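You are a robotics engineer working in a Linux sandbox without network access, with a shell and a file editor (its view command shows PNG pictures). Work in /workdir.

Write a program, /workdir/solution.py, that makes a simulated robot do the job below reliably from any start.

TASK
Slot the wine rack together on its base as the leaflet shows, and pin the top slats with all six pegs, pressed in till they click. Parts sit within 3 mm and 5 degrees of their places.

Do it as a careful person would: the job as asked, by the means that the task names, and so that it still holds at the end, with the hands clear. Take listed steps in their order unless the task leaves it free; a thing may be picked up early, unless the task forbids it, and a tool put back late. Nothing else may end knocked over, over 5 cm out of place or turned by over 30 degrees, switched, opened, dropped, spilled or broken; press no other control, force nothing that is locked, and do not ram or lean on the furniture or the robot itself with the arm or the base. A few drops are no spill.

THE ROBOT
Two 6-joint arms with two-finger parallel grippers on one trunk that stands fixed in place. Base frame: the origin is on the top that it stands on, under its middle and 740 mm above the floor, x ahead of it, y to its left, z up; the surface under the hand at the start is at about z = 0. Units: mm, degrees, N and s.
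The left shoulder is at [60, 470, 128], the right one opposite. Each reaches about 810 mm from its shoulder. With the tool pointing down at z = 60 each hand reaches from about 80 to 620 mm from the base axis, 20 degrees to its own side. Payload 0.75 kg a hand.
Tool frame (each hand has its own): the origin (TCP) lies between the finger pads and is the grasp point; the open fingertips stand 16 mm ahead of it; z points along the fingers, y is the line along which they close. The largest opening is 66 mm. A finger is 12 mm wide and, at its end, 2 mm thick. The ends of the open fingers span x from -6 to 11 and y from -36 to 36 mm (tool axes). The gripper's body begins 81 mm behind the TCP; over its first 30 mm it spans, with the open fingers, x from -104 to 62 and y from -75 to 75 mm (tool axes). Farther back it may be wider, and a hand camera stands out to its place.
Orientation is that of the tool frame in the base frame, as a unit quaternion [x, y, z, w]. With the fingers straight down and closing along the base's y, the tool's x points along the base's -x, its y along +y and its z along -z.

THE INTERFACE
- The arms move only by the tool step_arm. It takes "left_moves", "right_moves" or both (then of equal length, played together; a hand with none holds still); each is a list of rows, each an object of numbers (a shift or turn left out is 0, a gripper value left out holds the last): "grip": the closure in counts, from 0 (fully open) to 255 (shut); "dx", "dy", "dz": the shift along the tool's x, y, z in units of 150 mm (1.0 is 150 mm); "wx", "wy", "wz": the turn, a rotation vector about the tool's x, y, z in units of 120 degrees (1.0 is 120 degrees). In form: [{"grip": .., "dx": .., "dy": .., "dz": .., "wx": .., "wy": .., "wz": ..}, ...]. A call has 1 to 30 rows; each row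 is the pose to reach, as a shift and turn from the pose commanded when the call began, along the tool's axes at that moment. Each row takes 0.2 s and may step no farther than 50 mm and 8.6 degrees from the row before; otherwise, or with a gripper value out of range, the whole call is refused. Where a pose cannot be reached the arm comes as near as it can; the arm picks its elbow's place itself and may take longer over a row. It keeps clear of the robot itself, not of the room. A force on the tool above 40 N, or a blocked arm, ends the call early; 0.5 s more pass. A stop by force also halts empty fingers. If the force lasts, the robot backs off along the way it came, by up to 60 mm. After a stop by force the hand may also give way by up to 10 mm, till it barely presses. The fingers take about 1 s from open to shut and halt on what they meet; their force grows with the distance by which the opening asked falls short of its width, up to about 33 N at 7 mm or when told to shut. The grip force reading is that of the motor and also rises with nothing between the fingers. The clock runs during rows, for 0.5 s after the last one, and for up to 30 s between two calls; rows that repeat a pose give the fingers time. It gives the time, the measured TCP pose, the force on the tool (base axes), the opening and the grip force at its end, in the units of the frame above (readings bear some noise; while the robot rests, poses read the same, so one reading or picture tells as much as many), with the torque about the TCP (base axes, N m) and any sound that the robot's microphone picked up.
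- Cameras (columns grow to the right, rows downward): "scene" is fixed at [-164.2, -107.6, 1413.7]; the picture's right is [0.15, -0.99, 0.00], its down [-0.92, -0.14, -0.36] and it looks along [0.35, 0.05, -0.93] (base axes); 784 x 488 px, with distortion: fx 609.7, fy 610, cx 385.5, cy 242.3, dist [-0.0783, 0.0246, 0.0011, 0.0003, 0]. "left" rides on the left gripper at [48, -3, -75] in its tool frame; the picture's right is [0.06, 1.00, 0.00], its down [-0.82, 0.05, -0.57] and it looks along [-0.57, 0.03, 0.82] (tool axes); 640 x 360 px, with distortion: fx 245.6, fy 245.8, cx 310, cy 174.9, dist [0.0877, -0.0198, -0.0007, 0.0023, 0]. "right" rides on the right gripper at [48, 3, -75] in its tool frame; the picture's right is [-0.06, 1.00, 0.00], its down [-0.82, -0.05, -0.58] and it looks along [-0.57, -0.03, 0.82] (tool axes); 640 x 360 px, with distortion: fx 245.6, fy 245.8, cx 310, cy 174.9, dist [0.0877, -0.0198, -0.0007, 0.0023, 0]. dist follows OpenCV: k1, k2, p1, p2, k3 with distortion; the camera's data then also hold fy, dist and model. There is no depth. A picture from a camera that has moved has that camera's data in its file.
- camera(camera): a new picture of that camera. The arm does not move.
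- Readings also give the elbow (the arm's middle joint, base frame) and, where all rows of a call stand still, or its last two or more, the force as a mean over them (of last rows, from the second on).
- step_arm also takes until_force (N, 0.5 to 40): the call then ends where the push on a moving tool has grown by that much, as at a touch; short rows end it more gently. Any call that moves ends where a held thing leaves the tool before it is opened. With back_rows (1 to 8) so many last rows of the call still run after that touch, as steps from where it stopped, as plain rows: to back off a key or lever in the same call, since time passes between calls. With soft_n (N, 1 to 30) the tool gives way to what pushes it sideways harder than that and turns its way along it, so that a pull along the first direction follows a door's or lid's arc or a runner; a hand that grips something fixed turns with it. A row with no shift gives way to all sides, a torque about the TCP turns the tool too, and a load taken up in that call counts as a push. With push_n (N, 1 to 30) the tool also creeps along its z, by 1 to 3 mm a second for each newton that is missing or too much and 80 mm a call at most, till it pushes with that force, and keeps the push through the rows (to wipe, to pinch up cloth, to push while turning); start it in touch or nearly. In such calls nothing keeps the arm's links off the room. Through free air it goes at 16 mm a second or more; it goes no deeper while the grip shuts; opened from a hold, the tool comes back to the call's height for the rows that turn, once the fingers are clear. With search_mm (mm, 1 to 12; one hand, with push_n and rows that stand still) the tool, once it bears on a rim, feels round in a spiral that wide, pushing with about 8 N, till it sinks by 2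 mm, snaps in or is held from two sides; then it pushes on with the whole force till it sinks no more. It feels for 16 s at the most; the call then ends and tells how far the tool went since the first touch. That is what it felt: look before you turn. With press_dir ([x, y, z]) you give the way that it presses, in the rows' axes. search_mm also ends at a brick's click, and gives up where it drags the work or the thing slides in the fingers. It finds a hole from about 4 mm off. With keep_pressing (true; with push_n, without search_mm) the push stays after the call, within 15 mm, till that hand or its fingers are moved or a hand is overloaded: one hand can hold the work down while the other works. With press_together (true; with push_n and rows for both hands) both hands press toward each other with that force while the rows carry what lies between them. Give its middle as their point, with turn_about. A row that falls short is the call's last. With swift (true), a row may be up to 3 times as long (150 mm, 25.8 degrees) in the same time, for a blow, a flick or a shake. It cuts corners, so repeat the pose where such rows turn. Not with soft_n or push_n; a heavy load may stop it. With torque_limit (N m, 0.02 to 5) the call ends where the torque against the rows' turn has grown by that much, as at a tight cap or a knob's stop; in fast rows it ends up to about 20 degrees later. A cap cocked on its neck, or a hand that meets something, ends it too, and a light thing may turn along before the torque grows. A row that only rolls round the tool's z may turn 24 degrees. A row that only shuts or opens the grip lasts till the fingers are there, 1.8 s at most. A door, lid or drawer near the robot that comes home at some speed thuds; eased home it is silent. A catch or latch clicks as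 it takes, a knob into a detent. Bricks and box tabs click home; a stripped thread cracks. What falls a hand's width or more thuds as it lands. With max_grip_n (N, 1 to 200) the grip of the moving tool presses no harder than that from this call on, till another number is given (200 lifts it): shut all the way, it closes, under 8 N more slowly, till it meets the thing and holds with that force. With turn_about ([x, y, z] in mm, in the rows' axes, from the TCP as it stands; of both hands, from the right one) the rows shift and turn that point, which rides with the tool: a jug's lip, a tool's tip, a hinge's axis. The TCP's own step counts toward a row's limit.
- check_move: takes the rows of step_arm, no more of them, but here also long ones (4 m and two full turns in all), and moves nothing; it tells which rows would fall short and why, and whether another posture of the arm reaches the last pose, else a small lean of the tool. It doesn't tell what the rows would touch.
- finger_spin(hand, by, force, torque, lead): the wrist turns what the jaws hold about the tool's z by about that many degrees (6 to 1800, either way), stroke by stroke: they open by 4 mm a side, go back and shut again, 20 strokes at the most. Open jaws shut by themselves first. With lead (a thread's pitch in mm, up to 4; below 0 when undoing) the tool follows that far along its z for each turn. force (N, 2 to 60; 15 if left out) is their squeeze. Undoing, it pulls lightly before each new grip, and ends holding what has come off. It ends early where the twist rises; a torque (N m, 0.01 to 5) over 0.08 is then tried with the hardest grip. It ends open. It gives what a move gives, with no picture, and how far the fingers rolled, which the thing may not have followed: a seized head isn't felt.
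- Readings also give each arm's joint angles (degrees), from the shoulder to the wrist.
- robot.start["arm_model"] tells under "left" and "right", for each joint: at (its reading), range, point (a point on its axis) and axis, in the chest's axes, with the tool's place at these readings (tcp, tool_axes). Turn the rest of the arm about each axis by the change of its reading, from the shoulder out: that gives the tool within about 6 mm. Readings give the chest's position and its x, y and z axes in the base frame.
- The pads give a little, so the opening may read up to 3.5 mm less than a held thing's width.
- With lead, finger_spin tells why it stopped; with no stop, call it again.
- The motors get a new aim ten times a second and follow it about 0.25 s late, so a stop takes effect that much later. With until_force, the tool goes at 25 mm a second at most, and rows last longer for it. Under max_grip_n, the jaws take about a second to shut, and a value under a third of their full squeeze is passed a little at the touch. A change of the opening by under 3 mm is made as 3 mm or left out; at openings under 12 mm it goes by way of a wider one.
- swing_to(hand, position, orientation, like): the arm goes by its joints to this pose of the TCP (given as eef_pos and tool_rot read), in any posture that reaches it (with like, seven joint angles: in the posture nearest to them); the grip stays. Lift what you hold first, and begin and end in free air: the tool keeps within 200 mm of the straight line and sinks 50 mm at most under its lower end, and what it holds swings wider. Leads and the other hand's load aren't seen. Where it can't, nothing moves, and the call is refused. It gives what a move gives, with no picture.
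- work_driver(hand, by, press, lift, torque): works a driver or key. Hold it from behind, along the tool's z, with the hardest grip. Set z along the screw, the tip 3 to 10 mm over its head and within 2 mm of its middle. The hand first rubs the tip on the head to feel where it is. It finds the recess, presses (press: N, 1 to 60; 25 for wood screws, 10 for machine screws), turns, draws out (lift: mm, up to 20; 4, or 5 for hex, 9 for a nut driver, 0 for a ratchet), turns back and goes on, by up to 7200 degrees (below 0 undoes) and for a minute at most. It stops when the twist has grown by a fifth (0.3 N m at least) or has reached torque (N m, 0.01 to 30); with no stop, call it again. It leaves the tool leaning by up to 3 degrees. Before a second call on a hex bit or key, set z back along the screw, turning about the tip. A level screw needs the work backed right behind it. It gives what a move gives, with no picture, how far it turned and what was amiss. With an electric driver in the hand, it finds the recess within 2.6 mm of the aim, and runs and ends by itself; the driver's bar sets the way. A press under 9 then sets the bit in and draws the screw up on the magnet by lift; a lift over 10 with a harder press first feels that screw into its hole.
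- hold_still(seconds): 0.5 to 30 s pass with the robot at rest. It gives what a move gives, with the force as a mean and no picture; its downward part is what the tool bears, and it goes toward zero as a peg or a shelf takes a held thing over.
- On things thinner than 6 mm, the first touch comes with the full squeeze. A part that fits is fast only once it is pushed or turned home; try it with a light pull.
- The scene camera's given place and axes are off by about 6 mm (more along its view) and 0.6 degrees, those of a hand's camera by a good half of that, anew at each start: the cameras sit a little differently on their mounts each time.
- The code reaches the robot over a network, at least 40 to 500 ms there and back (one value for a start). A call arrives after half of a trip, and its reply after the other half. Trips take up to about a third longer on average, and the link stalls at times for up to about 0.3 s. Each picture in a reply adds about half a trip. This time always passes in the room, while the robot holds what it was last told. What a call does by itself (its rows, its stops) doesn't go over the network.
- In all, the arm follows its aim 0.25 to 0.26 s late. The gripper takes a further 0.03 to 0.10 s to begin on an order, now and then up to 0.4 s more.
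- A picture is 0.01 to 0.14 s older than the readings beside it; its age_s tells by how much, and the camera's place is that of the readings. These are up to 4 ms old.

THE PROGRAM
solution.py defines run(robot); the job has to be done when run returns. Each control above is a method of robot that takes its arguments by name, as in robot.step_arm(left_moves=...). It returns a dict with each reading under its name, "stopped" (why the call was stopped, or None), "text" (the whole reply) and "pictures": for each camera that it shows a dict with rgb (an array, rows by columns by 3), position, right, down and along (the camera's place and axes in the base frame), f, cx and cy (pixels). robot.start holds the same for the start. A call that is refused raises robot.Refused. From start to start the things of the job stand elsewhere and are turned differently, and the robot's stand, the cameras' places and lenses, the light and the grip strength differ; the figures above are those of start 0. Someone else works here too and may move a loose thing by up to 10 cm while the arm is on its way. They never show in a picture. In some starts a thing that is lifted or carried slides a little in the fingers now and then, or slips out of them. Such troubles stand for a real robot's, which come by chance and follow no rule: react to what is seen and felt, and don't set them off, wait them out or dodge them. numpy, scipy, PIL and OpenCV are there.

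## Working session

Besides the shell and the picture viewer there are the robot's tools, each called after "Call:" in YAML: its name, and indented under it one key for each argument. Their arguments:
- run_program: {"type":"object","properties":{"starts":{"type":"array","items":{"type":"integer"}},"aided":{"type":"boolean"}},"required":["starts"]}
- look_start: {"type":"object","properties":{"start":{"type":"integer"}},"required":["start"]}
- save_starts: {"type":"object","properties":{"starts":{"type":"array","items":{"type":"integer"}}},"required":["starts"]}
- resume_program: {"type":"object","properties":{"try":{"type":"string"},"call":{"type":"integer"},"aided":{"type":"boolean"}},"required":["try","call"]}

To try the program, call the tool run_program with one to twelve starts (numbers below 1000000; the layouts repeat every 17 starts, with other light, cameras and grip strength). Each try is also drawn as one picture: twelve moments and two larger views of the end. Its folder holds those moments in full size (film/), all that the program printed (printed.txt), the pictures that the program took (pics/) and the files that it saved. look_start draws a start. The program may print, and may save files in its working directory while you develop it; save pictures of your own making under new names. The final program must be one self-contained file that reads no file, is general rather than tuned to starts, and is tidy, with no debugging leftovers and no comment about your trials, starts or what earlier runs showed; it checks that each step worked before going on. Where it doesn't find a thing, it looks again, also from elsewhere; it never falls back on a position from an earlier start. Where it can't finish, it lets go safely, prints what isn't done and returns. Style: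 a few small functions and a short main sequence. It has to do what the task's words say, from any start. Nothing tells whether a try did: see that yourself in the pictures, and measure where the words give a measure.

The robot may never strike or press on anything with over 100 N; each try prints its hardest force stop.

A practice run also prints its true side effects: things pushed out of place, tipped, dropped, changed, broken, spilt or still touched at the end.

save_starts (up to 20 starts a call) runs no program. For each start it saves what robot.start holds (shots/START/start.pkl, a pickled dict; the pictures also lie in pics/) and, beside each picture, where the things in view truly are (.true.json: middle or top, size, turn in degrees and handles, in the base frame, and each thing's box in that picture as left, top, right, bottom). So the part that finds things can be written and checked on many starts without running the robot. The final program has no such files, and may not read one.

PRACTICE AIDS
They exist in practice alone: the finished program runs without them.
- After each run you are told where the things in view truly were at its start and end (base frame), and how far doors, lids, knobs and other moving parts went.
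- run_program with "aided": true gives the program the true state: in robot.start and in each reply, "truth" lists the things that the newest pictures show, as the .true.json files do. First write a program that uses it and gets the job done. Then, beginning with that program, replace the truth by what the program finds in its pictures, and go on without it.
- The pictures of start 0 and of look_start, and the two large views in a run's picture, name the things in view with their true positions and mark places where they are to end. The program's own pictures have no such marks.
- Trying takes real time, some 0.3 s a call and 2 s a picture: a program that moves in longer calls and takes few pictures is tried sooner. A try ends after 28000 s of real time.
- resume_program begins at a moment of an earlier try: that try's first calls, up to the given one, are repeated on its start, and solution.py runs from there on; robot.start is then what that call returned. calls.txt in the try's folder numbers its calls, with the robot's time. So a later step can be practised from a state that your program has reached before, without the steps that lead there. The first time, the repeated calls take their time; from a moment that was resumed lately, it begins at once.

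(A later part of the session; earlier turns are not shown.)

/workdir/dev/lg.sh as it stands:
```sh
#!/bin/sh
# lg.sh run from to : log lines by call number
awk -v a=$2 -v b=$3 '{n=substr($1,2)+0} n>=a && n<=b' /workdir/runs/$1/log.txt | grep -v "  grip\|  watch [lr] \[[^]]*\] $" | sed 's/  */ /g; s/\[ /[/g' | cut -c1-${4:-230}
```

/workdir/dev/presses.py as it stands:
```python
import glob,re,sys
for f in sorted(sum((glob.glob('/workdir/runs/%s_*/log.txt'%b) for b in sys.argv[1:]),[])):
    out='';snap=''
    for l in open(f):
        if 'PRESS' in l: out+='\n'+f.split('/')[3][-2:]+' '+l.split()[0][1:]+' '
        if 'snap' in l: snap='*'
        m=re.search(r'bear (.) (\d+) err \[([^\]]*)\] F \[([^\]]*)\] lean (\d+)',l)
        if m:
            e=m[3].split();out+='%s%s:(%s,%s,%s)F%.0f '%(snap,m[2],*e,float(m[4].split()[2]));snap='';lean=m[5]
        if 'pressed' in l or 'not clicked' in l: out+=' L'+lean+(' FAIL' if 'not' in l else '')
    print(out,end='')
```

Call:
run_program:
  starts: [61,62,63,64,65,66,67,73,74,75,76,77]

```text
start 61: the program ran to its end; ended at 1345 s after 772 calls; force stops 0; side effects: none; picture: runs/028_start61/film.png
truly, at the start (base frame, mm): wine rack base middle [360.0, -10.0, 18.0], turned -90.0 degrees; scalloped rail middle [134.0, 267.0, 28.0], turned 72.0 degrees; scalloped rail middle [276.0, 273.0, 28.0], turned -85.0 degrees; notched side board middle [229.0, -290.0, 38.0], turned -73.0 degrees; notched side board middle [291.0, -290.0, 38.0], turned -95.0 degrees; scalloped rail middle [344.0, 264.0, 28.0], turned -87.0 degrees; scalloped rail middle [402.0, 298.0, 28.0], turned -85.0 degrees; drilled side board middle [338.0, -249.0, 38.0], turned -91.0 degrees; drilled side board middle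 [383.0, -230.0, 38.0], turned -84.0 degrees; top slat middle [192.0, -57.0, 6.0], turned -93.0 degrees; top slat middle [458.0, 304.0, 6.0], turned -90.0 degrees; top slat middle [471.0, -502.0, 6.0], turned 118.0 degrees; oak peg middle [516.0, -132.0, 6.0], turned -77.0 degrees; oak peg middle [527.0, 89.0, 6.0], turned -40.0 degrees; oak peg middle [519.0, 18.0, 6.0], turned -119.0 degrees; oak peg middle [457.0, 137.0, 6.0], turned 7.0 degrees
truly, at the end (base frame, mm): wine rack base middle [360.0, -10.0, 18.0], turned -90.0 degrees; scalloped rail middle [417.0, -10.0, 148.0], turned -90.0 degrees; scalloped rail middle [301.0, -10.0, 148.0], turned 90.0 degrees; notched side board middle [360.0, -115.0, 98.0], turned -180.0 degrees; notched side board middle [359.0, 95.0, 98.0], turned -180.0 degrees; scalloped rail middle [418.0, -10.0, 48.0], turned 90.0 degrees; scalloped rail middle [302.0, -10.0, 48.0], turned -90.0 degrees; drilled side board middle [359.0, -115.0, 198.0], turned -180.0 degrees; drilled side board middle [358.0, 96.0, 198.0], turned -180.0 degrees; top slat middle [359.0, -10.0, 239.0], turned -90.0 degrees; top slat middle [415.0, -10.0, 239.0], turned -90.0 degrees; top slat middle [303.0, -10.0, 239.0], turned -90.0 degrees; oak peg middle [359.0, -115.0, 238.0], turned -76.0 degrees; oak peg middle [414.0, 96.0, 238.0], turned 106.0 degrees; oak peg middle [358.0, 96.0, 238.0], turned 78.0 degrees; oak peg middle [302.0, 95.0, 238.0], turned 84.0 degrees
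[772] The rack is built and pinned.
calls 772 clock 1344.1 cpu 69
home d2 n3 d4 n5 r6 r7 r8 r9 s10 s11 s12 p14 p15 p16 p17 p18 p19

start 62: the program ran to its end; ended at 1104 s after 689 calls; force stops 0; side effects: none; picture: runs/028_start62/film.png
truly, at the start (base frame, mm): wine rack base middle [320.0, 66.0, 18.0], turned -100.0 degrees; scalloped rail middle [245.0, 341.0, 28.0], turned -97.0 degrees; scalloped rail middle [332.0, 375.0, 28.0], turned -89.0 degrees; notched side board middle [258.0, -170.0, 38.0], turned -90.0 degrees; notched side board middle [298.0, -162.0, 38.0], turned -91.0 degrees; scalloped rail middle [189.0, 248.0, 28.0], turned 89.0 degrees; scalloped rail middle [397.0, 409.0, 28.0], turned -87.0 degrees; drilled side board middle [348.0, -170.0, 38.0], turned -95.0 degrees; drilled side board middle [412.0, -184.0, 38.0], turned -82.0 degrees; top slat middle [114.0, 155.0, 6.0], turned -91.0 degrees; top slat middle [486.0, 484.0, 6.0], turned 102.0 degrees; top slat middle [405.0, -373.0, 6.0], turned -4.0 degrees; oak peg middle [552.0, -21.0, 6.0], turned -36.0 degrees; oak peg middle [607.0, -165.0, 6.0], turned -17.0 degrees; oak peg middle [142.0, -197.0, 6.0], turned -57.0 degrees; oak peg middle [140.0, -125.0, 6.0], turned 163.0 degrees
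truly, at the end (base frame, mm): wine rack base middle [320.0, 66.0, 18.0], turned -100.0 degrees; scalloped rail middle [263.0, 76.0, 148.0], turned -99.0 degrees; scalloped rail middle [377.0, 57.0, 48.0], turned -100.0 degrees; notched side board middle [337.0, 170.0, 98.0], turned -9.0 degrees; notched side board middle [303.0, -37.0, 98.0], turned 170.0 degrees; scalloped rail middle [377.0, 57.0, 148.0], turned -99.0 degrees; scalloped rail middle [263.0, 76.0, 48.0], turned -100.0 degrees; drilled side board middle [337.0, 170.0, 198.0], turned -10.0 degrees; drilled side board middle [303.0, -38.0, 198.0], turned 170.0 degrees; top slat middle [375.0, 56.0, 239.0], turned 80.0 degrees; top slat middle [265.0, 75.0, 239.0], turned 81.0 degrees; top slat middle [320.0, 66.0, 239.0], turned -99.0 degrees; oak peg middle [247.0, -28.0, 238.0], turned -86.0 degrees; oak peg middle [303.0, -38.0, 238.0], turned -79.0 degrees; oak peg middle [358.0, -47.0, 238.0], turned -53.0 degrees; oak peg middle [337.0, 170.0, 238.0], turned -107.0 degrees
[689] The rack is built and pinned.
calls 689 clock 1103.9 cpu 66
home n2 d3 d4 n5 r6 r7 r8 r9 s10 s11 s12 p14 p15 p16 p17 p18 p19

start 63: the program ran to its end; ended at 1220 s after 720 calls; force stops 0; side effects: none; picture: runs/028_start63/film.png
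truly, at the start (base frame, mm): wine rack base middle [358.0, 103.0, 18.0], turned -95.0 degrees; scalloped rail middle [237.0, 358.0, 28.0], turned -122.0 degrees; scalloped rail middle [122.0, 51.0, 28.0], turned -105.0 degrees; notched side board middle [241.0, -194.0, 38.0], turned -102.0 degrees; notched side board middle [303.0, -147.0, 38.0], turned -95.0 degrees; scalloped rail middle [335.0, 386.0, 28.0], turned -91.0 degrees; scalloped rail middle [388.0, 400.0, 28.0], turned -87.0 degrees; drilled side board middle [353.0, -157.0, 38.0], turned -96.0 degrees; drilled side board middle [400.0, -160.0, 38.0], turned -90.0 degrees; top slat middle [204.0, 66.0, 6.0], turned -93.0 degrees; top slat middle [459.0, 408.0, 6.0], turned -97.0 degrees; top slat middle [423.0, -317.0, 6.0], turned 11.0 degrees; oak peg middle [501.0, -43.0, 6.0], turned 17.0 degrees; oak peg middle [457.0, -49.0, 6.0], turned 39.0 degrees; oak peg middle [594.0, 135.0, 6.0], turned 98.0 degrees; oak peg middle [491.0, 153.0, 6.0], turned 178.0 degrees
truly, at the end (base frame, mm): wine rack base middle [358.0, 103.0, 18.0], turned -95.0 degrees; scalloped rail middle [415.0, 98.0, 148.0], turned -95.0 degrees; scalloped rail middle [300.0, 108.0, 148.0], turned -95.0 degrees; notched side board middle [349.0, -1.0, 98.0], turned -5.0 degrees; notched side board middle [367.0, 208.0, 98.0], turned -5.0 degrees; scalloped rail middle [416.0, 98.0, 48.0], turned -95.0 degrees; scalloped rail middle [300.0, 108.0, 48.0], turned -95.0 degrees; drilled side board middle [366.0, 208.0, 198.0], turned -5.0 degrees; drilled side board middle [348.0, -1.0, 198.0], turned 175.0 degrees; top slat middle [413.0, 98.0, 239.0], turned -95.0 degrees; top slat middle [301.0, 108.0, 239.0], turned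 -95.0 degrees; top slat middle [357.0, 103.0, 239.0], turned -95.0 degrees; oak peg middle [422.0, 203.0, 238.0], turned 106.0 degrees; oak peg middle [348.0, -2.0, 238.0], turned -91.0 degrees; oak peg middle [292.0, 4.0, 238.0], turned -98.0 degrees; oak peg middle [311.0, 212.0, 238.0], turned 111.0 degrees
[548] Trying again, as the peg has not clicked
[567] Trying again, as the peg has not clicked
[720] The rack is built and pinned.
calls 720 clock 1219.5 cpu 71
home n2 n3 d4 d5 r6 r7 r8 r9 s10 s11 s12 p14 p15 p16 p17 p18 p19

start 64: the program ran to its end; ended at 1315 s after 722 calls; force stops 0; side effects: none; picture: runs/028_start64/film.png
truly, at the start (base frame, mm): wine rack base middle [362.0, 63.0, 18.0], turned -93.0 degrees; scalloped rail middle [264.0, 401.0, 28.0], turned -86.0 degrees; scalloped rail middle [145.0, 283.0, 28.0], turned -107.0 degrees; notched side board middle [246.0, -162.0, 38.0], turned -94.0 degrees; notched side board middle [171.0, -93.0, 38.0], turned -89.0 degrees; scalloped rail middle [330.0, 325.0, 28.0], turned -100.0 degrees; scalloped rail middle [400.0, 480.0, 28.0], turned 89.0 degrees; drilled side board middle [351.0, -155.0, 38.0], turned -84.0 degrees; drilled side board middle [400.0, -160.0, 38.0], turned -90.0 degrees; top slat middle [226.0, 81.0, 6.0], turned -92.0 degrees; top slat middle [486.0, 328.0, 6.0], turned 106.0 degrees; top slat middle [424.0, -360.0, 6.0], turned -11.0 degrees; oak peg middle [523.0, 155.0, 6.0], turned -55.0 degrees; oak peg middle [621.0, -95.0, 6.0], turned -99.0 degrees; oak peg middle [533.0, 65.0, 6.0], turned 155.0 degrees; oak peg middle [564.0, -176.0, 6.0], turned -29.0 degrees
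truly, at the end (base frame, mm): wine rack base middle [362.0, 63.0, 18.0], turned -93.0 degrees; scalloped rail middle [304.0, 66.0, 148.0], turned 87.0 degrees; scalloped rail middle [420.0, 60.0, 148.0], turned 87.0 degrees; notched side board middle [357.0, -42.0, 98.0], turned -3.0 degrees; notched side board middle [368.0, 167.0, 98.0], turned -3.0 degrees; scalloped rail middle [420.0, 60.0, 48.0], turned -93.0 degrees; scalloped rail middle [305.0, 66.0, 48.0], turned -93.0 degrees; drilled side board middle [357.0, -42.0, 198.0], turned 177.0 degrees; drilled side board middle [368.0, 168.0, 198.0], turned 177.0 degrees; top slat middle [418.0, 60.0, 239.0], turned 87.0 degrees; top slat middle [306.0, 65.0, 239.0], turned 87.0 degrees; top slat middle [362.0, 63.0, 239.0], turned -93.0 degrees; oak peg middle [368.0, 168.0, 238.0], turned 104.0 degrees; oak peg middle [412.0, -45.0, 238.0], turned -76.0 degrees; oak peg middle [424.0, 165.0, 238.0], turned 88.0 degrees; oak peg middle [301.0, -40.0, 238.0], turned -91.0 degrees
[722] The rack is built and pinned.
calls 722 clock 1313.7 cpu 69
home n2 n3 d4 d5 r6 r7 r8 r9 s10 s11 s12 p14 p15 p16 p17 p18 p19

start 65: the program ran to its end; ended at 1332 s after 756 calls; force stops 0; side effects: none; picture: runs/028_start65/film.png
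truly, at the start (base frame, mm): wine rack base middle [365.0, 150.0, 18.0], turned -86.0 degrees; scalloped rail middle [181.0, 482.0, 28.0], turned -92.0 degrees; scalloped rail middle [262.0, 429.0, 28.0], turned -103.0 degrees; notched side board middle [120.0, -23.0, 38.0], turned -100.0 degrees; notched side board middle [279.0, -81.0, 38.0], turned -98.0 degrees; scalloped rail middle [330.0, 438.0, 28.0], turned -92.0 degrees; scalloped rail middle [376.0, 454.0, 28.0], turned -88.0 degrees; drilled side board middle [325.0, -130.0, 38.0], turned -91.0 degrees; drilled side board middle [422.0, -129.0, 38.0], turned -89.0 degrees; top slat middle [125.0, 208.0, 6.0], turned 106.0 degrees; top slat middle [433.0, 527.0, 6.0], turned -92.0 degrees; top slat middle [471.0, -382.0, 6.0], turned -31.0 degrees; oak peg middle [221.0, -99.0, 6.0], turned -167.0 degrees; oak peg middle [134.0, -212.0, 6.0], turned -126.0 degrees; oak peg middle [534.0, 61.0, 6.0], turned -60.0 degrees; oak peg middle [232.0, 99.0, 6.0], turned -1.0 degrees
truly, at the end (base frame, mm): wine rack base middle [365.0, 150.0, 18.0], turned -86.0 degrees; scalloped rail middle [422.0, 154.0, 148.0], turned -86.0 degrees; scalloped rail middle [307.0, 146.0, 48.0], turned 94.0 degrees; notched side board middle [372.0, 45.0, 98.0], turned 4.0 degrees; notched side board middle [358.0, 255.0, 98.0], turned 4.0 degrees; scalloped rail middle [307.0, 146.0, 148.0], turned -86.0 degrees; scalloped rail middle [423.0, 154.0, 48.0], turned 94.0 degrees; drilled side board middle [357.0, 255.0, 198.0], turned 4.0 degrees; drilled side board middle [371.0, 45.0, 198.0], turned -176.0 degrees; top slat middle [420.0, 154.0, 239.0], turned -86.0 degrees; top slat middle [309.0, 147.0, 239.0],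 turned 94.0 degrees; top slat middle [364.0, 151.0, 239.0], turned 94.0 degrees; oak peg middle [371.0, 45.0, 238.0], turned -87.0 degrees; oak peg middle [301.0, 251.0, 238.0], turned 123.0 degrees; oak peg middle [427.0, 49.0, 238.0], turned -86.0 degrees; oak peg middle [315.0, 41.0, 238.0], turned 65.0 degrees
[756] The rack is built and pinned.
calls 756 clock 1331.3 cpu 72
home d2 d3 n4 n5 r6 r7 r8 r9 s10 s11 s12 p14 p15 p16 p17 p18 p19

start 66: the program ran to its end; ended at 1221 s after 708 calls; force stops 0; side effects: none; picture: runs/028_start66/film.png
truly, at the start (base frame, mm): wine rack base middle [436.0, -13.0, 18.0], turned 101.0 degrees; scalloped rail middle [240.0, 201.0, 28.0], turned -87.0 degrees; scalloped rail middle [310.0, 308.0, 28.0], turned 95.0 degrees; notched side board middle [245.0, -255.0, 38.0], turned -89.0 degrees; notched side board middle [304.0, -258.0, 38.0], turned -91.0 degrees; scalloped rail middle [147.0, 207.0, 28.0], turned 73.0 degrees; scalloped rail middle [378.0, 290.0, 28.0], turned -90.0 degrees; drilled side board middle [339.0, -249.0, 38.0], turned -89.0 degrees; drilled side board middle [388.0, -250.0, 38.0], turned -87.0 degrees; top slat middle [78.0, -176.0, 6.0], turned 99.0 degrees; top slat middle [478.0, 301.0, 6.0], turned 85.0 degrees; top slat middle [244.0, -501.0, 6.0], turned 72.0 degrees; oak peg middle [594.0, -97.0, 6.0], turned 5.0 degrees; oak peg middle [259.0, -44.0, 6.0], turned -16.0 degrees; oak peg middle [385.0, -418.0, 6.0], turned -21.0 degrees; oak peg middle [568.0, -385.0, 6.0], turned -124.0 degrees
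truly, at the end (base frame, mm): wine rack base middle [436.0, -13.0, 18.0], turned 101.0 degrees; scalloped rail middle [493.0, -2.0, 48.0], turned 101.0 degrees; scalloped rail middle [378.0, -23.0, 148.0], turned -79.0 degrees; notched side board middle [455.0, -116.0, 98.0], turned -169.0 degrees; notched side board middle [416.0, 90.0, 98.0], turned 11.0 degrees; scalloped rail middle [492.0, -2.0, 148.0], turned 101.0 degrees; scalloped rail middle [379.0, -24.0, 48.0], turned -79.0 degrees; drilled side board middle [454.0, -115.0, 198.0], turned -169.0 degrees; drilled side board middle [415.0, 91.0, 198.0], turned -169.0 degrees; top slat middle [490.0, -2.0, 239.0], turned 101.0 degrees; top slat middle [380.0, -23.0, 239.0], turned 101.0 degrees; top slat middle [435.0, -12.0, 239.0], turned 101.0 degrees; oak peg middle [399.0, -126.0, 238.0], turned -81.0 degrees; oak peg middle [360.0, 81.0, 238.0], turned -170.0 degrees; oak peg middle [415.0, 91.0, 238.0], turned -156.0 degrees; oak peg middle [454.0, -115.0, 238.0], turned -121.0 degrees
[487] Trying again, as the peg has not clicked
[708] The rack is built and pinned.
calls 708 clock 1220.0 cpu 69
home d2 n3 d4 n5 r6 r7 r8 r9 s10 s11 s12 p14 p15 p16 p17 p18 p19

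start 67: the program ran to its end; ended at 1585 s after 752 calls; force stops 0; side effects: none; picture: runs/028_start67/film.png
truly, at the start (base frame, mm): wine rack base middle [339.0, -3.0, 18.0], turned -90.0 degrees; scalloped rail middle [205.0, 282.0, 28.0], turned -88.0 degrees; scalloped rail middle [264.0, 261.0, 28.0], turned -89.0 degrees; notched side board middle [244.0, -229.0, 38.0], turned -100.0 degrees; notched side board middle [307.0, -302.0, 38.0], turned -91.0 degrees; scalloped rail middle [113.0, 153.0, 28.0], turned 81.0 degrees; scalloped rail middle [306.0, 264.0, 28.0], turned 89.0 degrees; drilled side board middle [346.0, -270.0, 38.0], turned -89.0 degrees; drilled side board middle [405.0, -298.0, 38.0], turned -76.0 degrees; top slat middle [155.0, -117.0, 6.0], turned 76.0 degrees; top slat middle [412.0, 348.0, 6.0], turned -121.0 degrees; top slat middle [362.0, -466.0, 6.0], turned 2.0 degrees; oak peg middle [574.0, 53.0, 6.0], turned -47.0 degrees; oak peg middle [563.0, -314.0, 6.0], turned 91.0 degrees; oak peg middle [466.0, 22.0, 6.0], turned 51.0 degrees; oak peg middle [554.0, -81.0, 6.0], turned 50.0 degrees
truly, at the end (base frame, mm): wine rack base middle [339.0, -3.0, 18.0], turned -90.0 degrees; scalloped rail middle [397.0, -3.0, 48.0], turned 90.0 degrees; scalloped rail middle [281.0, -4.0, 148.0], turned 90.0 degrees; notched side board middle [340.0, -108.0, 98.0], turned -180.0 degrees; notched side board middle [338.0, 102.0, 98.0], turned -180.0 degrees; scalloped rail middle [281.0, -4.0, 48.0], turned 90.0 degrees; scalloped rail middle [397.0, -3.0, 148.0], turned 90.0 degrees; drilled side board middle [337.0, 102.0, 198.0], turned 1.0 degrees; drilled side board middle [339.0, -108.0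, 198.0], turned -179.0 degrees; top slat middle [338.0, -3.0, 239.0], turned 91.0 degrees; top slat middle [282.0, -4.0, 239.0], turned 90.0 degrees; top slat middle [394.0, -2.0, 239.0], turned -90.0 degrees; oak peg middle [281.0, 102.0, 238.0], turned 62.0 degrees; oak peg middle [395.0, -108.0, 238.0], turned -108.0 degrees; oak peg middle [337.0, 102.0, 238.0], turned 77.0 degrees; oak peg middle [393.0, 103.0, 238.0], turned 79.0 degrees
[752] The rack is built and pinned.
calls 752 clock 1583.0 cpu 70
home n2 d3 d4 n5 r6 r7 r8 r9 s10 s11 s12 p14 p15 p16 p17 p18 p19

start 73: the program ran to its end; ended at 2302 s after 1005 calls; force stops 0; side effects: none; picture: runs/028_start73/film.png
truly, at the start (base frame, mm): wine rack base middle [407.0, 116.0, 18.0], turned 96.0 degrees; scalloped rail middle [217.0, 340.0, 28.0], turned -106.0 degrees; scalloped rail middle [322.0, 421.0, 28.0], turned -95.0 degrees; notched side board middle [254.0, -159.0, 38.0], turned -90.0 degrees; notched side board middle [290.0, -160.0, 38.0], turned -90.0 degrees; scalloped rail middle [492.0, 395.0, 28.0], turned 87.0 degrees; scalloped rail middle [373.0, 428.0, 28.0], turned -89.0 degrees; drilled side board middle [340.0, -179.0, 38.0], turned -78.0 degrees; drilled side board middle [399.0, -175.0, 38.0], turned -94.0 degrees; top slat middle [114.0, 35.0, 6.0], turned -93.0 degrees; top slat middle [432.0, 407.0, 6.0], turned -91.0 degrees; top slat middle [529.0, -366.0, 6.0], turned -17.0 degrees; oak peg middle [586.0, -105.0, 6.0], turned -101.0 degrees; oak peg middle [569.0, -37.0, 6.0], turned -46.0 degrees; oak peg middle [613.0, 44.0, 6.0], turned 172.0 degrees; oak peg middle [563.0, 87.0, 6.0], turned -51.0 degrees
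truly, at the end (base frame, mm): wine rack base middle [407.0, 116.0, 18.0], turned 96.0 degrees; scalloped rail middle [464.0, 122.0, 148.0], turned 97.0 degrees; scalloped rail middle [349.0, 109.0, 148.0], turned -83.0 degrees; notched side board middle [394.0, 220.0, 98.0], turned 7.0 degrees; notched side board middle [419.0, 11.0, 98.0], turned -174.0 degrees; scalloped rail middle [349.0, 109.0, 48.0], turned 97.0 degrees; scalloped rail middle [464.0, 123.0, 48.0], turned -83.0 degrees; drilled side board middle [375.0, 257.0, 84.0], turned -66.0 degrees; drilled side board middle [419.0, 11.0, 198.0], turned -173.0 degrees; top slat middle [306.0, 328.0, 15.0], turned -155.0 degrees; top slat middle [245.0, 220.0, 6.0], turned 89.0 degrees; top slat middle [531.0, 138.0, 19.0], turned 109.0 degrees; oak peg middle [586.0, -105.0, 6.0], turned -101.0 degrees; oak peg middle [434.0, -418.0, 7.0], turned -147.0 degrees; oak peg middle [191.0, -24.0, 6.0], turned -174.0 degrees; oak peg middle [491.0, -276.0, 6.0], turned 39.0 degrees
[314] Trying again, as the drilled board does not go in
[400] Trying again, as something has been moved
[685] Trying again, as no slat was to be seen
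[755] Trying again, as the slat has not stayed in its place
[843] Trying again, as something has been moved
calls 1005 clock 2301.3 cpu 404
home n2 d3 n5 r6 r7 r8 r9

start 74: the program ran to its end; ended at 1163 s after 696 calls; force stops 0; side effects: none; picture: runs/028_start74/film.png
truly, at the start (base frame, mm): wine rack base middle [345.0, 6.0, 18.0], turned -174.0 degrees; scalloped rail middle [335.0, 265.0, 28.0], turned 84.0 degrees; scalloped rail middle [257.0, 297.0, 28.0], turned 85.0 degrees; notched side board middle [246.0, -251.0, 38.0], turned -81.0 degrees; notched side board middle [290.0, -260.0, 38.0], turned -90.0 degrees; scalloped rail middle [495.0, 157.0, 28.0], turned 90.0 degrees; scalloped rail middle [384.0, 254.0, 28.0], turned -88.0 degrees; drilled side board middle [343.0, -272.0, 38.0], turned -85.0 degrees; drilled side board middle [417.0, -250.0, 38.0], turned -95.0 degrees; top slat middle [145.0, -20.0, 6.0], turned 77.0 degrees; top slat middle [440.0, 280.0, 6.0], turned -90.0 degrees; top slat middle [364.0, -398.0, 6.0], turned -2.0 degrees; oak peg middle [297.0, -127.0, 6.0], turned -166.0 degrees; oak peg middle [656.0, -195.0, 6.0], turned 31.0 degrees; oak peg middle [62.0, -160.0, 6.0], turned -102.0 degrees; oak peg middle [434.0, -465.0, 6.0], turned -78.0 degrees
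truly, at the end (base frame, mm): wine rack base middle [345.0, 6.0, 18.0], turned -174.0 degrees; scalloped rail middle [339.0, 65.0, 148.0], turned 6.0 degrees; scalloped rail middle [351.0, -51.0, 48.0], turned 6.0 degrees; notched side board middle [240.0, -4.0, 98.0], turned 96.0 degrees; notched side board middle [449.0, 17.0, 98.0], turned -84.0 degrees; scalloped rail middle [339.0, 64.0, 48.0], turned -174.0 degrees; scalloped rail middle [350.0, -51.0, 148.0], turned 6.0 degrees; drilled side board middle [449.0, 18.0, 198.0], turned -84.0 degrees; drilled side board middle [240.0, -4.0, 198.0], turned -85.0 degrees; top slat middle [344.0, 7.0, 239.0], turned 6.0 degrees; top slat middle [339.0, 63.0, 239.0], turned -174.0 degrees; top slat middle [350.0, -49.0, 239.0], turned -174.0 degrees; oak peg middle [245.0, -59.0, 238.0], turned -82.0 degrees; oak peg middle [235.0, 52.0, 238.0], turned -148.0 degrees; oak peg middle [449.0, 18.0, 238.0], turned -146.0 degrees; oak peg middle [240.0, -4.0, 238.0], turned -86.0 degrees
[696] The rack is built and pinned.
calls 696 clock 1162.3 cpu 69
home n2 d3 d4 n5 r6 r7 r8 r9 s10 s11 s12 p14 p15 p16 p17 p18 p19

start 75: the program ran to its end; ended at 1506 s after 817 calls; force stops 0; side effects: none; picture: runs/028_start75/film.png
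truly, at the start (base frame, mm): wine rack base middle [371.0, 27.0, 18.0], turned -89.0 degrees; scalloped rail middle [217.0, 382.0, 28.0], turned -95.0 degrees; scalloped rail middle [290.0, 286.0, 28.0], turned -83.0 degrees; notched side board middle [226.0, -192.0, 38.0], turned -85.0 degrees; notched side board middle [294.0, -198.0, 38.0], turned -91.0 degrees; scalloped rail middle [360.0, 348.0, 28.0], turned 93.0 degrees; scalloped rail middle [166.0, 119.0, 28.0], turned 91.0 degrees; drilled side board middle [360.0, -225.0, 38.0], turned -88.0 degrees; drilled side board middle [404.0, -211.0, 38.0], turned -86.0 degrees; top slat middle [220.0, 82.0, 6.0], turned -90.0 degrees; top slat middle [442.0, 328.0, 6.0], turned -93.0 degrees; top slat middle [376.0, -365.0, 6.0], turned -1.0 degrees; oak peg middle [176.0, -216.0, 6.0], turned 68.0 degrees; oak peg middle [122.0, -68.0, 6.0], turned -52.0 degrees; oak peg middle [464.0, -425.0, 6.0], turned 17.0 degrees; oak peg middle [242.0, -463.0, 6.0], turned 147.0 degrees
truly, at the end (base frame, mm): wine rack base middle [372.0, 24.0, 18.0], turned -89.0 degrees; scalloped rail middle [431.0, 24.0, 148.0], turned 90.0 degrees; scalloped rail middle [315.0, 23.0, 148.0], turned -90.0 degrees; notched side board middle [372.0, 129.0, 98.0], turned -179.0 degrees; notched side board middle [373.0, -81.0, 98.0], turned -179.0 degrees; scalloped rail middle [431.0, 25.0, 48.0], turned 91.0 degrees; scalloped rail middle [314.0, 23.0, 48.0], turned 90.0 degrees; drilled side board middle [372.0, 129.0, 198.0], turned 1.0 degrees; drilled side board middle [374.0, -82.0, 198.0], turned -179.0 degrees; top slat middle [373.0, 23.0, 239.0], turned 90.0 degrees; top slat middle [317.0, 23.0, 239.0], turned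 -90.0 degrees; top slat middle [429.0, 24.0, 239.0], turned -90.0 degrees; oak peg middle [430.0, -81.0, 238.0], turned -91.0 degrees; oak peg middle [372.0, 129.0, 238.0], turned 73.0 degrees; oak peg middle [318.0, -82.0, 238.0], turned -103.0 degrees; oak peg middle [374.0, -82.0, 238.0], turned -77.0 degrees
[193] Trying again, as the notched board does not go in
[817] The rack is built and pinned.
calls 817 clock 1504.8 cpu 78
home n2 n3 d4 d5 r6 r7 r8 r9 s10 s11 s12 p14 p15 p16 p17 p18 p19

start 76: the program ran to its end; ended at 1325 s after 695 calls; force stops 0; side effects: none; picture: runs/028_start76/film.png
truly, at the start (base frame, mm): wine rack base middle [350.0, 145.0, 18.0], turned 3.0 degrees; scalloped rail middle [205.0, 489.0, 28.0], turned -111.0 degrees; scalloped rail middle [294.0, 387.0, 28.0], turned -85.0 degrees; notched side board middle [147.0, -48.0, 38.0], turned -88.0 degrees; notched side board middle [292.0, -75.0, 38.0], turned -90.0 degrees; scalloped rail middle [516.0, 275.0, 28.0], turned 93.0 degrees; scalloped rail middle [376.0, 438.0, 28.0], turned -82.0 degrees; drilled side board middle [334.0, -105.0, 38.0], turned -92.0 degrees; drilled side board middle [383.0, -105.0, 38.0], turned -85.0 degrees; top slat middle [115.0, 220.0, 6.0], turned 80.0 degrees; top slat middle [462.0, 430.0, 6.0], turned -89.0 degrees; top slat middle [350.0, -255.0, 6.0], turned 0.0 degrees; oak peg middle [205.0, -39.0, 6.0], turned -152.0 degrees; oak peg middle [536.0, 40.0, 6.0], turned 154.0 degrees; oak peg middle [525.0, -292.0, 6.0], turned -64.0 degrees; oak peg middle [350.0, -362.0, 6.0], turned -81.0 degrees
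truly, at the end (base frame, mm): wine rack base middle [350.0, 145.0, 18.0], turned 3.0 degrees; scalloped rail middle [353.0, 88.0, 148.0], turned 3.0 degrees; scalloped rail middle [346.0, 204.0, 148.0], turned 3.0 degrees; notched side board middle [245.0, 140.0, 98.0], turned -87.0 degrees; notched side board middle [455.0, 151.0, 98.0], turned -87.0 degrees; scalloped rail middle [347.0, 203.0, 48.0], turned -177.0 degrees; scalloped rail middle [353.0, 87.0, 48.0], turned 3.0 degrees; drilled side board middle [455.0, 152.0, 198.0], turned -87.0 degrees; drilled side board middle [245.0, 140.0, 198.0], turned -87.0 degrees; top slat middle [353.0, 90.0, 239.0], turned 3.0 degrees; top slat middle [346.0, 202.0, 239.0], turned 3.0 degrees; top slat middle [350.0, 146.0, 239.0], turned -177.0 degrees; oak peg middle [248.0, 84.0, 238.0], turned -73.0 degrees; oak peg middle [451.0, 208.0, 238.0], turned 120.0 degrees; oak peg middle [458.0, 96.0, 238.0], turned -114.0 degrees; oak peg middle [245.0, 140.0, 238.0], turned -71.0 degrees
[695] The rack is built and pinned.
calls 695 clock 1323.9 cpu 68
home n2 d3 n4 d5 r6 r7 r8 r9 s10 s11 s12 p14 p15 p16 p17 p18 p19

start 77: the program ran to its end; ended at 1373 s after 738 calls; force stops 0; side effects: none; picture: runs/028_start77/film.png
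truly, at the start (base frame, mm): wine rack base middle [360.0, 69.0, 18.0], turned -91.0 degrees; scalloped rail middle [149.0, 186.0, 28.0], turned -84.0 degrees; scalloped rail middle [267.0, 368.0, 28.0], turned -94.0 degrees; notched side board middle [130.0, -60.0, 38.0], turned -107.0 degrees; notched side board middle [221.0, -156.0, 38.0], turned -90.0 degrees; scalloped rail middle [349.0, 327.0, 28.0], turned -90.0 degrees; scalloped rail middle [516.0, 259.0, 28.0], turned -85.0 degrees; drilled side board middle [340.0, -147.0, 38.0], turned -99.0 degrees; drilled side board middle [409.0, -148.0, 38.0], turned -86.0 degrees; top slat middle [223.0, 84.0, 6.0], turned -93.0 degrees; top slat middle [420.0, 414.0, 6.0], turned -81.0 degrees; top slat middle [267.0, -313.0, 6.0], turned -174.0 degrees; oak peg middle [327.0, -398.0, 6.0], turned -11.0 degrees; oak peg middle [565.0, -99.0, 7.0], turned 167.0 degrees; oak peg middle [717.0, -79.0, 6.0], turned -105.0 degrees; oak peg middle [541.0, -144.0, 6.0], turned -123.0 degrees
truly, at the end (base frame, mm): wine rack base middle [360.0, 70.0, 18.0], turned -91.0 degrees; scalloped rail middle [301.0, 71.0, 148.0], turned -91.0 degrees; scalloped rail middle [417.0, 69.0, 148.0], turned 89.0 degrees; notched side board middle [361.0, 175.0, 98.0], turned -1.0 degrees; notched side board middle [358.0, -35.0, 98.0], turned -1.0 degrees; scalloped rail middle [418.0, 69.0, 48.0], turned -91.0 degrees; scalloped rail middle [302.0, 71.0, 48.0], turned -91.0 degrees; drilled side board middle [360.0, 175.0, 198.0], turned -1.0 degrees; drilled side board middle [358.0, -35.0, 198.0], turned 179.0 degrees; top slat middle [415.0, 69.0, 239.0], turned 89.0 degrees; top slat middle [304.0, 71.0, 239.0],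 turned 89.0 degrees; top slat middle [359.0, 70.0, 239.0], turned 89.0 degrees; oak peg middle [302.0, -35.0, 238.0], turned -74.0 degrees; oak peg middle [416.0, 174.0, 238.0], turned -14.0 degrees; oak peg middle [304.0, 176.0, 238.0], turned 92.0 degrees; oak peg middle [414.0, -36.0, 238.0], turned -93.0 degrees
[738] The rack is built and pinned.
calls 738 clock 1371.7 cpu 77
home n2 n3 d4 d5 r6 r7 r8 r9 s10 s11 s12 p14 p15 p16 p17 p18 p19
```

```bash
cd /workdir; python3 dev/presses.py 028 | cut -c1-200 | awk 'NR<=14 || /FAIL/ || /^(63|66)/'; echo; dev/lg.sh 028_start73 262 330 210
```

```text
61 512 12:(-1.2,-2.3,-1.2)F12 22:(-2.7,-4.1,0.8)F20 *25:(-3.2,-5.7,-3.5)F15 22:(-3.,-5.3,-1.1)F13  L20
61 555 12:(-1.2,2.2,-1.)F12 22:(-3.,4.5,-0.8)F13 *25:(-4.1,5.7,-0.9)F16 22:(-3.9,5.4,0.2)F11  L20
61 597 12:(-2.1,-2.5,-1.4)F13 22:(-3.4,-4.8,-1.8)F16 *25:(-3.5,-4.5,-1.4)F23 22:(-3.4,-4.5,-1.3)F19  L20
61 636 12:(-0.8,1.7,-0.5)F11 22:(-2.3,4.8,-2.6)F16 *25:(-2.9,5.8,0.2)F18 22:(-2.9,5.8,0.2)F14  L20
61 684 12:(-1.4,2.3,-0.6)F12 22:(-2.7,3.6,1.6)F19 25:(-3.6,4.8,-0.4)F16 *28:(-3.2,5.5,-0.1)F20 22:(-3.2,5.4,0.1)F15  L30
61 745 12:(-1.5,-1.5,-1.4)F11 22:(-3.5,-3.7,-1.3)F16 *25:(-4.6,-5.1,-1.2)F17 22:(-4.3,-4.6,-1.)F14  L30
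62 442 12:(-1.7,0.2,-0.8)F12 22:(-3.6,2.6,-1.7)F14 *25:(-3.9,3.1,-1.)F22 22:(-3.8,2.9,-0.4)F19  L20
62 484 12:(-1.6,-0.8,-1.2)F11 22:(-3.1,-3.,-0.1)F14 *25:(-3.8,-4.4,-2.9)F19 22:(-3.6,-4.3,-1.2)F11  L20
62 525 12:(-1.7,-0.8,-1.2)F10 22:(-3.1,-3.8,-0.4)F15 *25:(-3.9,-5.2,-1.9)F13 22:(-3.4,-3.9,-1.)F19  L20
62 564 12:(-2.2,-1.5,-1.)F11 22:(-3.9,-3.6,1.3)F20 25:(-5.,-4.9,2.6)F19 *28:(-5.5,-5.3,-3.6)F19 22:(-4.8,-4.8,-1.4)F16  L30
62 604 12:(-1.2,1.3,-0.3)F13 22:(-2.9,3.4,-0.3)F15 *25:(-3.3,4.,-1.9)F17 22:(-3.,3.7,0.2)F21  L10
62 656 12:(0.,2.1,-0.8)F11 22:(-2.,4.6,1.7)F21 *25:(-1.9,4.6,-3.6)F14 22:(-1.7,4.6,-0.2)F20  L10
63 452 12:(-2.1,0.5,-0.3)F11 22:(-4.2,2.,-1.2)F16 *25:(-5.2,2.7,-1.2)F18 22:(-4.9,2.5,0.1)F16  L20
63 493 12:(-2.3,2.3,0.1)F12 22:(-3.7,4.,0.8)F21 *25:(-4.4,4.9,-3.8)F17 22:(-4.2,3.4,0.1)F20  L30
63 534 12:(-1.3,1.4,4.8)F16 22:(-2.6,2.,4.6)F25 25:(-3.5,2.9,4.3)F26 28:(-4.5,3.7,4.2)F26 31:(-5.8,4.5,4.3)F26  L10 FAIL
63 555 12:(-0.6,1.9,4.8)F16 22:(-1.2,3.,4.6)F21 25:(-1.9,3.9,4.5)F25 28:(-2.8,4.9,4.4)F26 31:(-3.9,6.,4.4)F24  L10 FAIL
63 574 12:(-0.9,2.2,4.7)F14 22:(-1.7,3.3,4.5)F23 25:(-2.1,5.1,-1.6)F16 *28:(-1.1,5.5,-4.5)F20 22:(-1.1,5.4,0.4)F20  L10
63 612 12:(-0.9,1.4,-0.4)F12 22:(-2.4,2.8,-1.5)F16 *25:(-3.,3.9,-1.)F22 22:(-2.9,3.8,0.)F21  L10
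63 655 12:(-0.9,-1.5,-1.7)F11 22:(-2.1,-3.7,1.5)F17 *25:(-2.6,-4.7,-3.7)F16 22:(-2.4,-4.3,-1.2)F16  L30
63 695 12:(-0.6,-3.1,-0.9)F11 22:(-1.4,-5.3,0.3)F17 *25:(-2.,-7.,-2.9)F20 22:(-1.9,-6.7,-0.7)F17  L40
66 435 12:(-1.,-2.5,-2.2)F11 22:(-2.3,-4.4,-1.7)F15 *25:(-2.8,-5.4,-2.)F19 22:(-2.9,-5.5,-1.9)F10  L20
66 471 12:(-1.9,-2.5,2.7)F13 22:(-3.2,-4.3,2.8)F19 25:(-4.5,-5.6,3.5)F24 28:(-6.2,-7.2,3.5)F18 31:(-7.1,-8.2,3.7)F20  L30 FAIL
66 495 12:(-1.1,-2.,2.5)F14 22:(-2.6,-3.6,3.2)F22 25:(-5.,-6.6,3.3)F16 28:(-6.4,-7.8,3.5)F18 *31:(-5.4,-5.7,-9.7)F16 22:(-4.2,-4.2,-1.4)F18  L30
66 535 12:(-2.9,-0.2,-2.2)F11 22:(-5.,-1.7,1.6)F20 *25:(-6.4,-2.1,-3.1)F15 22:(-5.8,-2.1,-1.5)F16  L40
66 573 12:(-1.2,0.8,-0.2)F11 22:(-2.7,2.6,-2.)F12 *25:(-3.,3.,-0.6)F17 22:(-2.9,2.8,0.1)F15  L20
66 621 12:(-1.2,2.8,0.4)F12 22:(-1.8,4.5,-1.6)F14 *25:(-2.6,6.,-1.2)F17 22:(-2.4,5.6,0.5)F16  L30
66 680 12:(-1.3,1.4,0.2)F11 22:(-3.2,3.3,2.4)F17 25:(-4.6,4.7,3.)F20 28:(-6.3,6.,2.7)F19 *31:(-5.8,5.7,-3.9)F17 22:(-4.5,4.4,0.)F19  L30

[263 506s] travel l [332.7 -127.3 89.6] err [-0.5 0.8 0.5]
[265 506s] look l:0.69 s:0.81 | r9 [0. -0. 0.] 0.48/26
[266 509s] straight l d [5.4 -25. -41.2] err [0. -0.4 -0.4] [0.2 -0.2 -0.1] F [-3.7 7.2 0.7] CONTACT
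[268 513s] straight l d [0. 0. 55.] err [-0.7 0.7 -4.9] [0.2 0.6 -0.3] F [-0.1 0.1 -3.9] 
[269 518s] travel l [372.1 217.1 261. ] err [0.7 -0.8 -2.3]
[273 526s] look l:0.76 r:0.79 | d4 [-0.6 0.8 -0. ] 0.80/205 ; r9 [0.2 0.1 -0. ] 0.28/36 ; inhand [1. 0.6 -0.8 -0.2 0.4 -0.3]
[274 529s] straight l d [0.4 -0.7 -35.2] err [-0.8 -1.1 0.2] [-0.1 0.2 -0.2] F [-0.1 -0.6 1.1] 
[276 529s] look l:0.81 r:0.76 | d4 [0.1 -0.2 -0.4] 0.72/191 ; r9 [0.1 -0. -0. ] 0.23/36 ; inhand [1.1 0.4 -0.5 -0.1 0.5 -0.2] ; feet [1.1 0.9 15.4 1.1 1.2 15.9]
[277 531s] straight l d [0.8 1.2 -3.8] err [-0.4 0.5 -0.1] [-0.1 0.3 0. ] F [1.8 -1.8 0.4] 
[278 533s] straight l d [0.4 -0.5 -13.4] err [0.2 0.1 3.7] [0.1 -0.6 -0.4] F [-2.5 0.2 4.9] CONTACT
[280 533s] look l:0.82 r:0.76 | d4 [-0.3 -0.1 -0.9] 0.74/176 ; r9 [0.2 -0.3 0. ] 0.42/36 ; inhand [2.2 0.1 0.1 -0.9 -0. -0.2] ; feet [-0.3 -1.4 2.6 -0.3 0. 0.3]
[281 538s] wiggle err [0.7 0.2 0.4]
[282 540s] straight l d [-0.7 -0.2 -0.4] err [-0.5 0.9 -0.1] [-0. -0.1 -0.1] F [2.9 -3.1 0. ] CONTACT
[284 540s] look l:0.82 r:0.77 | d4 [0.5 0.5 1. ] 0.79/171 ; r9 [0. 0.1 0. ] 0.38/36 ; inhand [1. 0.2 -0.4 -1.7 0.5 -0.1] ; feet [0.1 -2.3 -1. 0.1 -1.1 -0.2]
[285 542s] straight l d [0. 0. 20.] err [-0.2 1. -0.6] [-0.4 0.1 -0.1] F [0.6 0.1 -5.2] 
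[287 542s] look l:0.84 r:0.75 | d4 [0. -0. 0.3] 0.73/180 ; r9 [0.1 0.1 0. ] 0.43/36 ; inhand [0.7 0.2 -0.6 -1.4 0.6 -0.2] ; feet [0.2 -3.5 18.3 0.2 -1.9 19.6]
[288 545s] straight l d [0. -2. -3.2] err [-1. -0.5 -0.6] [0.2 -0.1 0.1] F [2.7 -3.3 0.2] 
[290 545s] look l:0.82 r:0.76 | d4 [-0.1 -0.3 -0.3] 0.76/187 ; r9 [0.1 0.1 -0. ] 0.39/36 ; inhand [1.1 -0.1 -0.5 -1.2 0.6 -0.2] ; feet [1.1 1.3 15.4 1.1 0.6 15.1]
[291 547s] straight l d [1.1 0.8 -3.2] err [-0.5 0.5 -0.4] [-0. -0.1 -0.1] F [-0.6 -0.6 0.5] 
[292 548s] straight l d [0.5 -0.5 0.4] err [0.1 -0.2 -0.7] [-0. -0. -0.1] F [-2.7 4.2 -3.3] 
[293 550s] straight l d [-0.1 0.2 -12.8] err [2.5 -0.6 8.5] [0.3 -1. -0.1] F [-3.5 0.2 14.3] CONTACT
[295 550s] look l:0.70 r:0.65 | d4 [-0.3 -0. -0.7] 0.72/172 ; r8 [0.7 -0.4 -0. ] 0.44/168 ; r9 [0.7 -0.4 0. ] 0.42/36 ; inhand [1.4 0.1 -0.3 -0.9 1.2 0. ] ; feet [-1.9 1.3 7.1 -1.9 0.3 6.4]
[296 556s] wiggle err [1.3 -0.9 -0. ]
[297 557s] straight l d [-1.3 0.9 -2.6] err [0.1 -0.3 2.1] [0.1 0.2 -0.1] F [0.2 -3.6 1.1] CONTACT
[299 557s] look l:0.66 r:0.66 | b0 [-0.1 -0.9 0. ] 0.65/59 ; n2 [-0. -0.9 -0. ] 0.63/83 ; d4 [0.4 1.8 -0.3] 0.77/161 ; n5 [-0.1 -0.9 -0. ] 0.38/103 ; r6 [-0.1 -1. 0.1] 0.78/305 ; r7 [-0.1 -0.9 -0. ] 0.57/182 ; 
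[300 560s] straight l d [0. 0. 20.] err [0.1 0.4 -0.6] [-0.5 0.1 -0.1] F [0.6 0.1 -3.4] 
[302 560s] look l:0.78 r:0.76 | d4 [-0. -1.5 1.3] 0.72/190 ; r9 [-0.3 0.6 -0. ] 0.36/36 ; inhand [0.9 0.2 -0.7 -0.7 0.4 -0.9] ; feet [-1. -1.6 21.3 -1.1 0.5 20.3]
[303 562s] straight l d [-0.6 -0.5 -4.6] err [0. 0.1 0.4] [0.1 -0. -0.2] F [-0.3 -1. 0.8] 
[305 562s] look l:0.81 r:0.76 | d4 [-0.2 -0.3 -0.3] 0.70/191 ; r9 [-0.2 0.3 -0. ] 0.32/36 ; inhand [1.2 0.1 -0.6 -0.7 0.6 -0.5] ; feet [0.2 0.4 16. 0.2 0.2 16.2]
[306 564s] straight l d [0.1 0.3 -4.2] err [-0.2 -0.4 -0.9] [0.1 0.3 0.2] F [-0.6 0.4 0.7] 
[307 567s] straight l d [0.2 0.4 -12.6] err [-0.3 -0.1 4.2] [0.3 -0.3 0.1] F [-2.3 -0.1 8.9] CONTACT
[309 567s] look l:0.74 r:0.72 | d4 [-0.1 -0.2 1.6] 0.64/200 ; r9 [0.4 0. 0. ] 0.40/36 ; inhand [1.5 -0.1 -1.3 -0.8 -2.1 -0.2] ; feet [-0.8 1. 7.5 -1. -0.1 1.5]
[310 572s] wiggle err [-0.9 0. 1.3]
[311 574s] straight l d [0.9 -0. -4.3] err [-0.3 -0. 3.7] [0.2 -0.5 -0.1] F [-5.6 1.6 9.6] CONTACT
[313 574s] look l:0.77 r:0.73 | d4 [-0.3 0.7 0.9] 0.67/208 ; r9 [0.2 -0.1 0. ] 0.33/36 ; inhand [1.8 0.3 -1.8 -1.5 -3.5 -0. ] ; feet [-0.2 -1.4 5.1 -0.3 -0.7 1.3]
[314 576s] straight l d [0. 0. 20.] err [-0.3 0.8 -0.6] [-0.3 0. -0.3] F [0.4 0.5 -3.8] 
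[314 576s] PRINT Trying again, as the drilled board does not go in
[314 576s] RECOVER
[317 585s] travel r [274.5 -440.6 309.3] err [0.3 0.8 -0.6]
[318 588s] straight l d [0. 0. 55.] err [0.1 0.5 -0.6] [-0.1 -0. -0.1] F [-1.3 1.9 -4.2] 
[321 596s] travel l [288.9 288.7 102.9] err [0.7 -0.9 0.2]
[325 603s] look l:0.58 r:0.78 | d4 [0.8 0.6 0.4] 0.71/267 ; r7 [-0.6 0.5 0. ] 0.36/39 ; inhand [2.2 1.2 -2.7 -0.2 -3.5 0.1]
[326 606s] straight l d [-1.5 -0.3 -48.1] err [1.1 0.6 -0.4] [0. 0.2 0.3] F [0.2 -0.2 0.1] 
[327 608s] straight l d [-1.1 -0.6 -6.6] err [0.1 0.1 1.6] [-0.4 0.1 -0.1] F [1.2 1.8 6.1] CONTACT
[329 611s] straight l d [13.4 18.3 42.5] err [0. -0.4 0.1] [-0.2 -0.1 0.1] F [-0.3 0. -3.4] 
[330 611s] look l:0.78 | 
```

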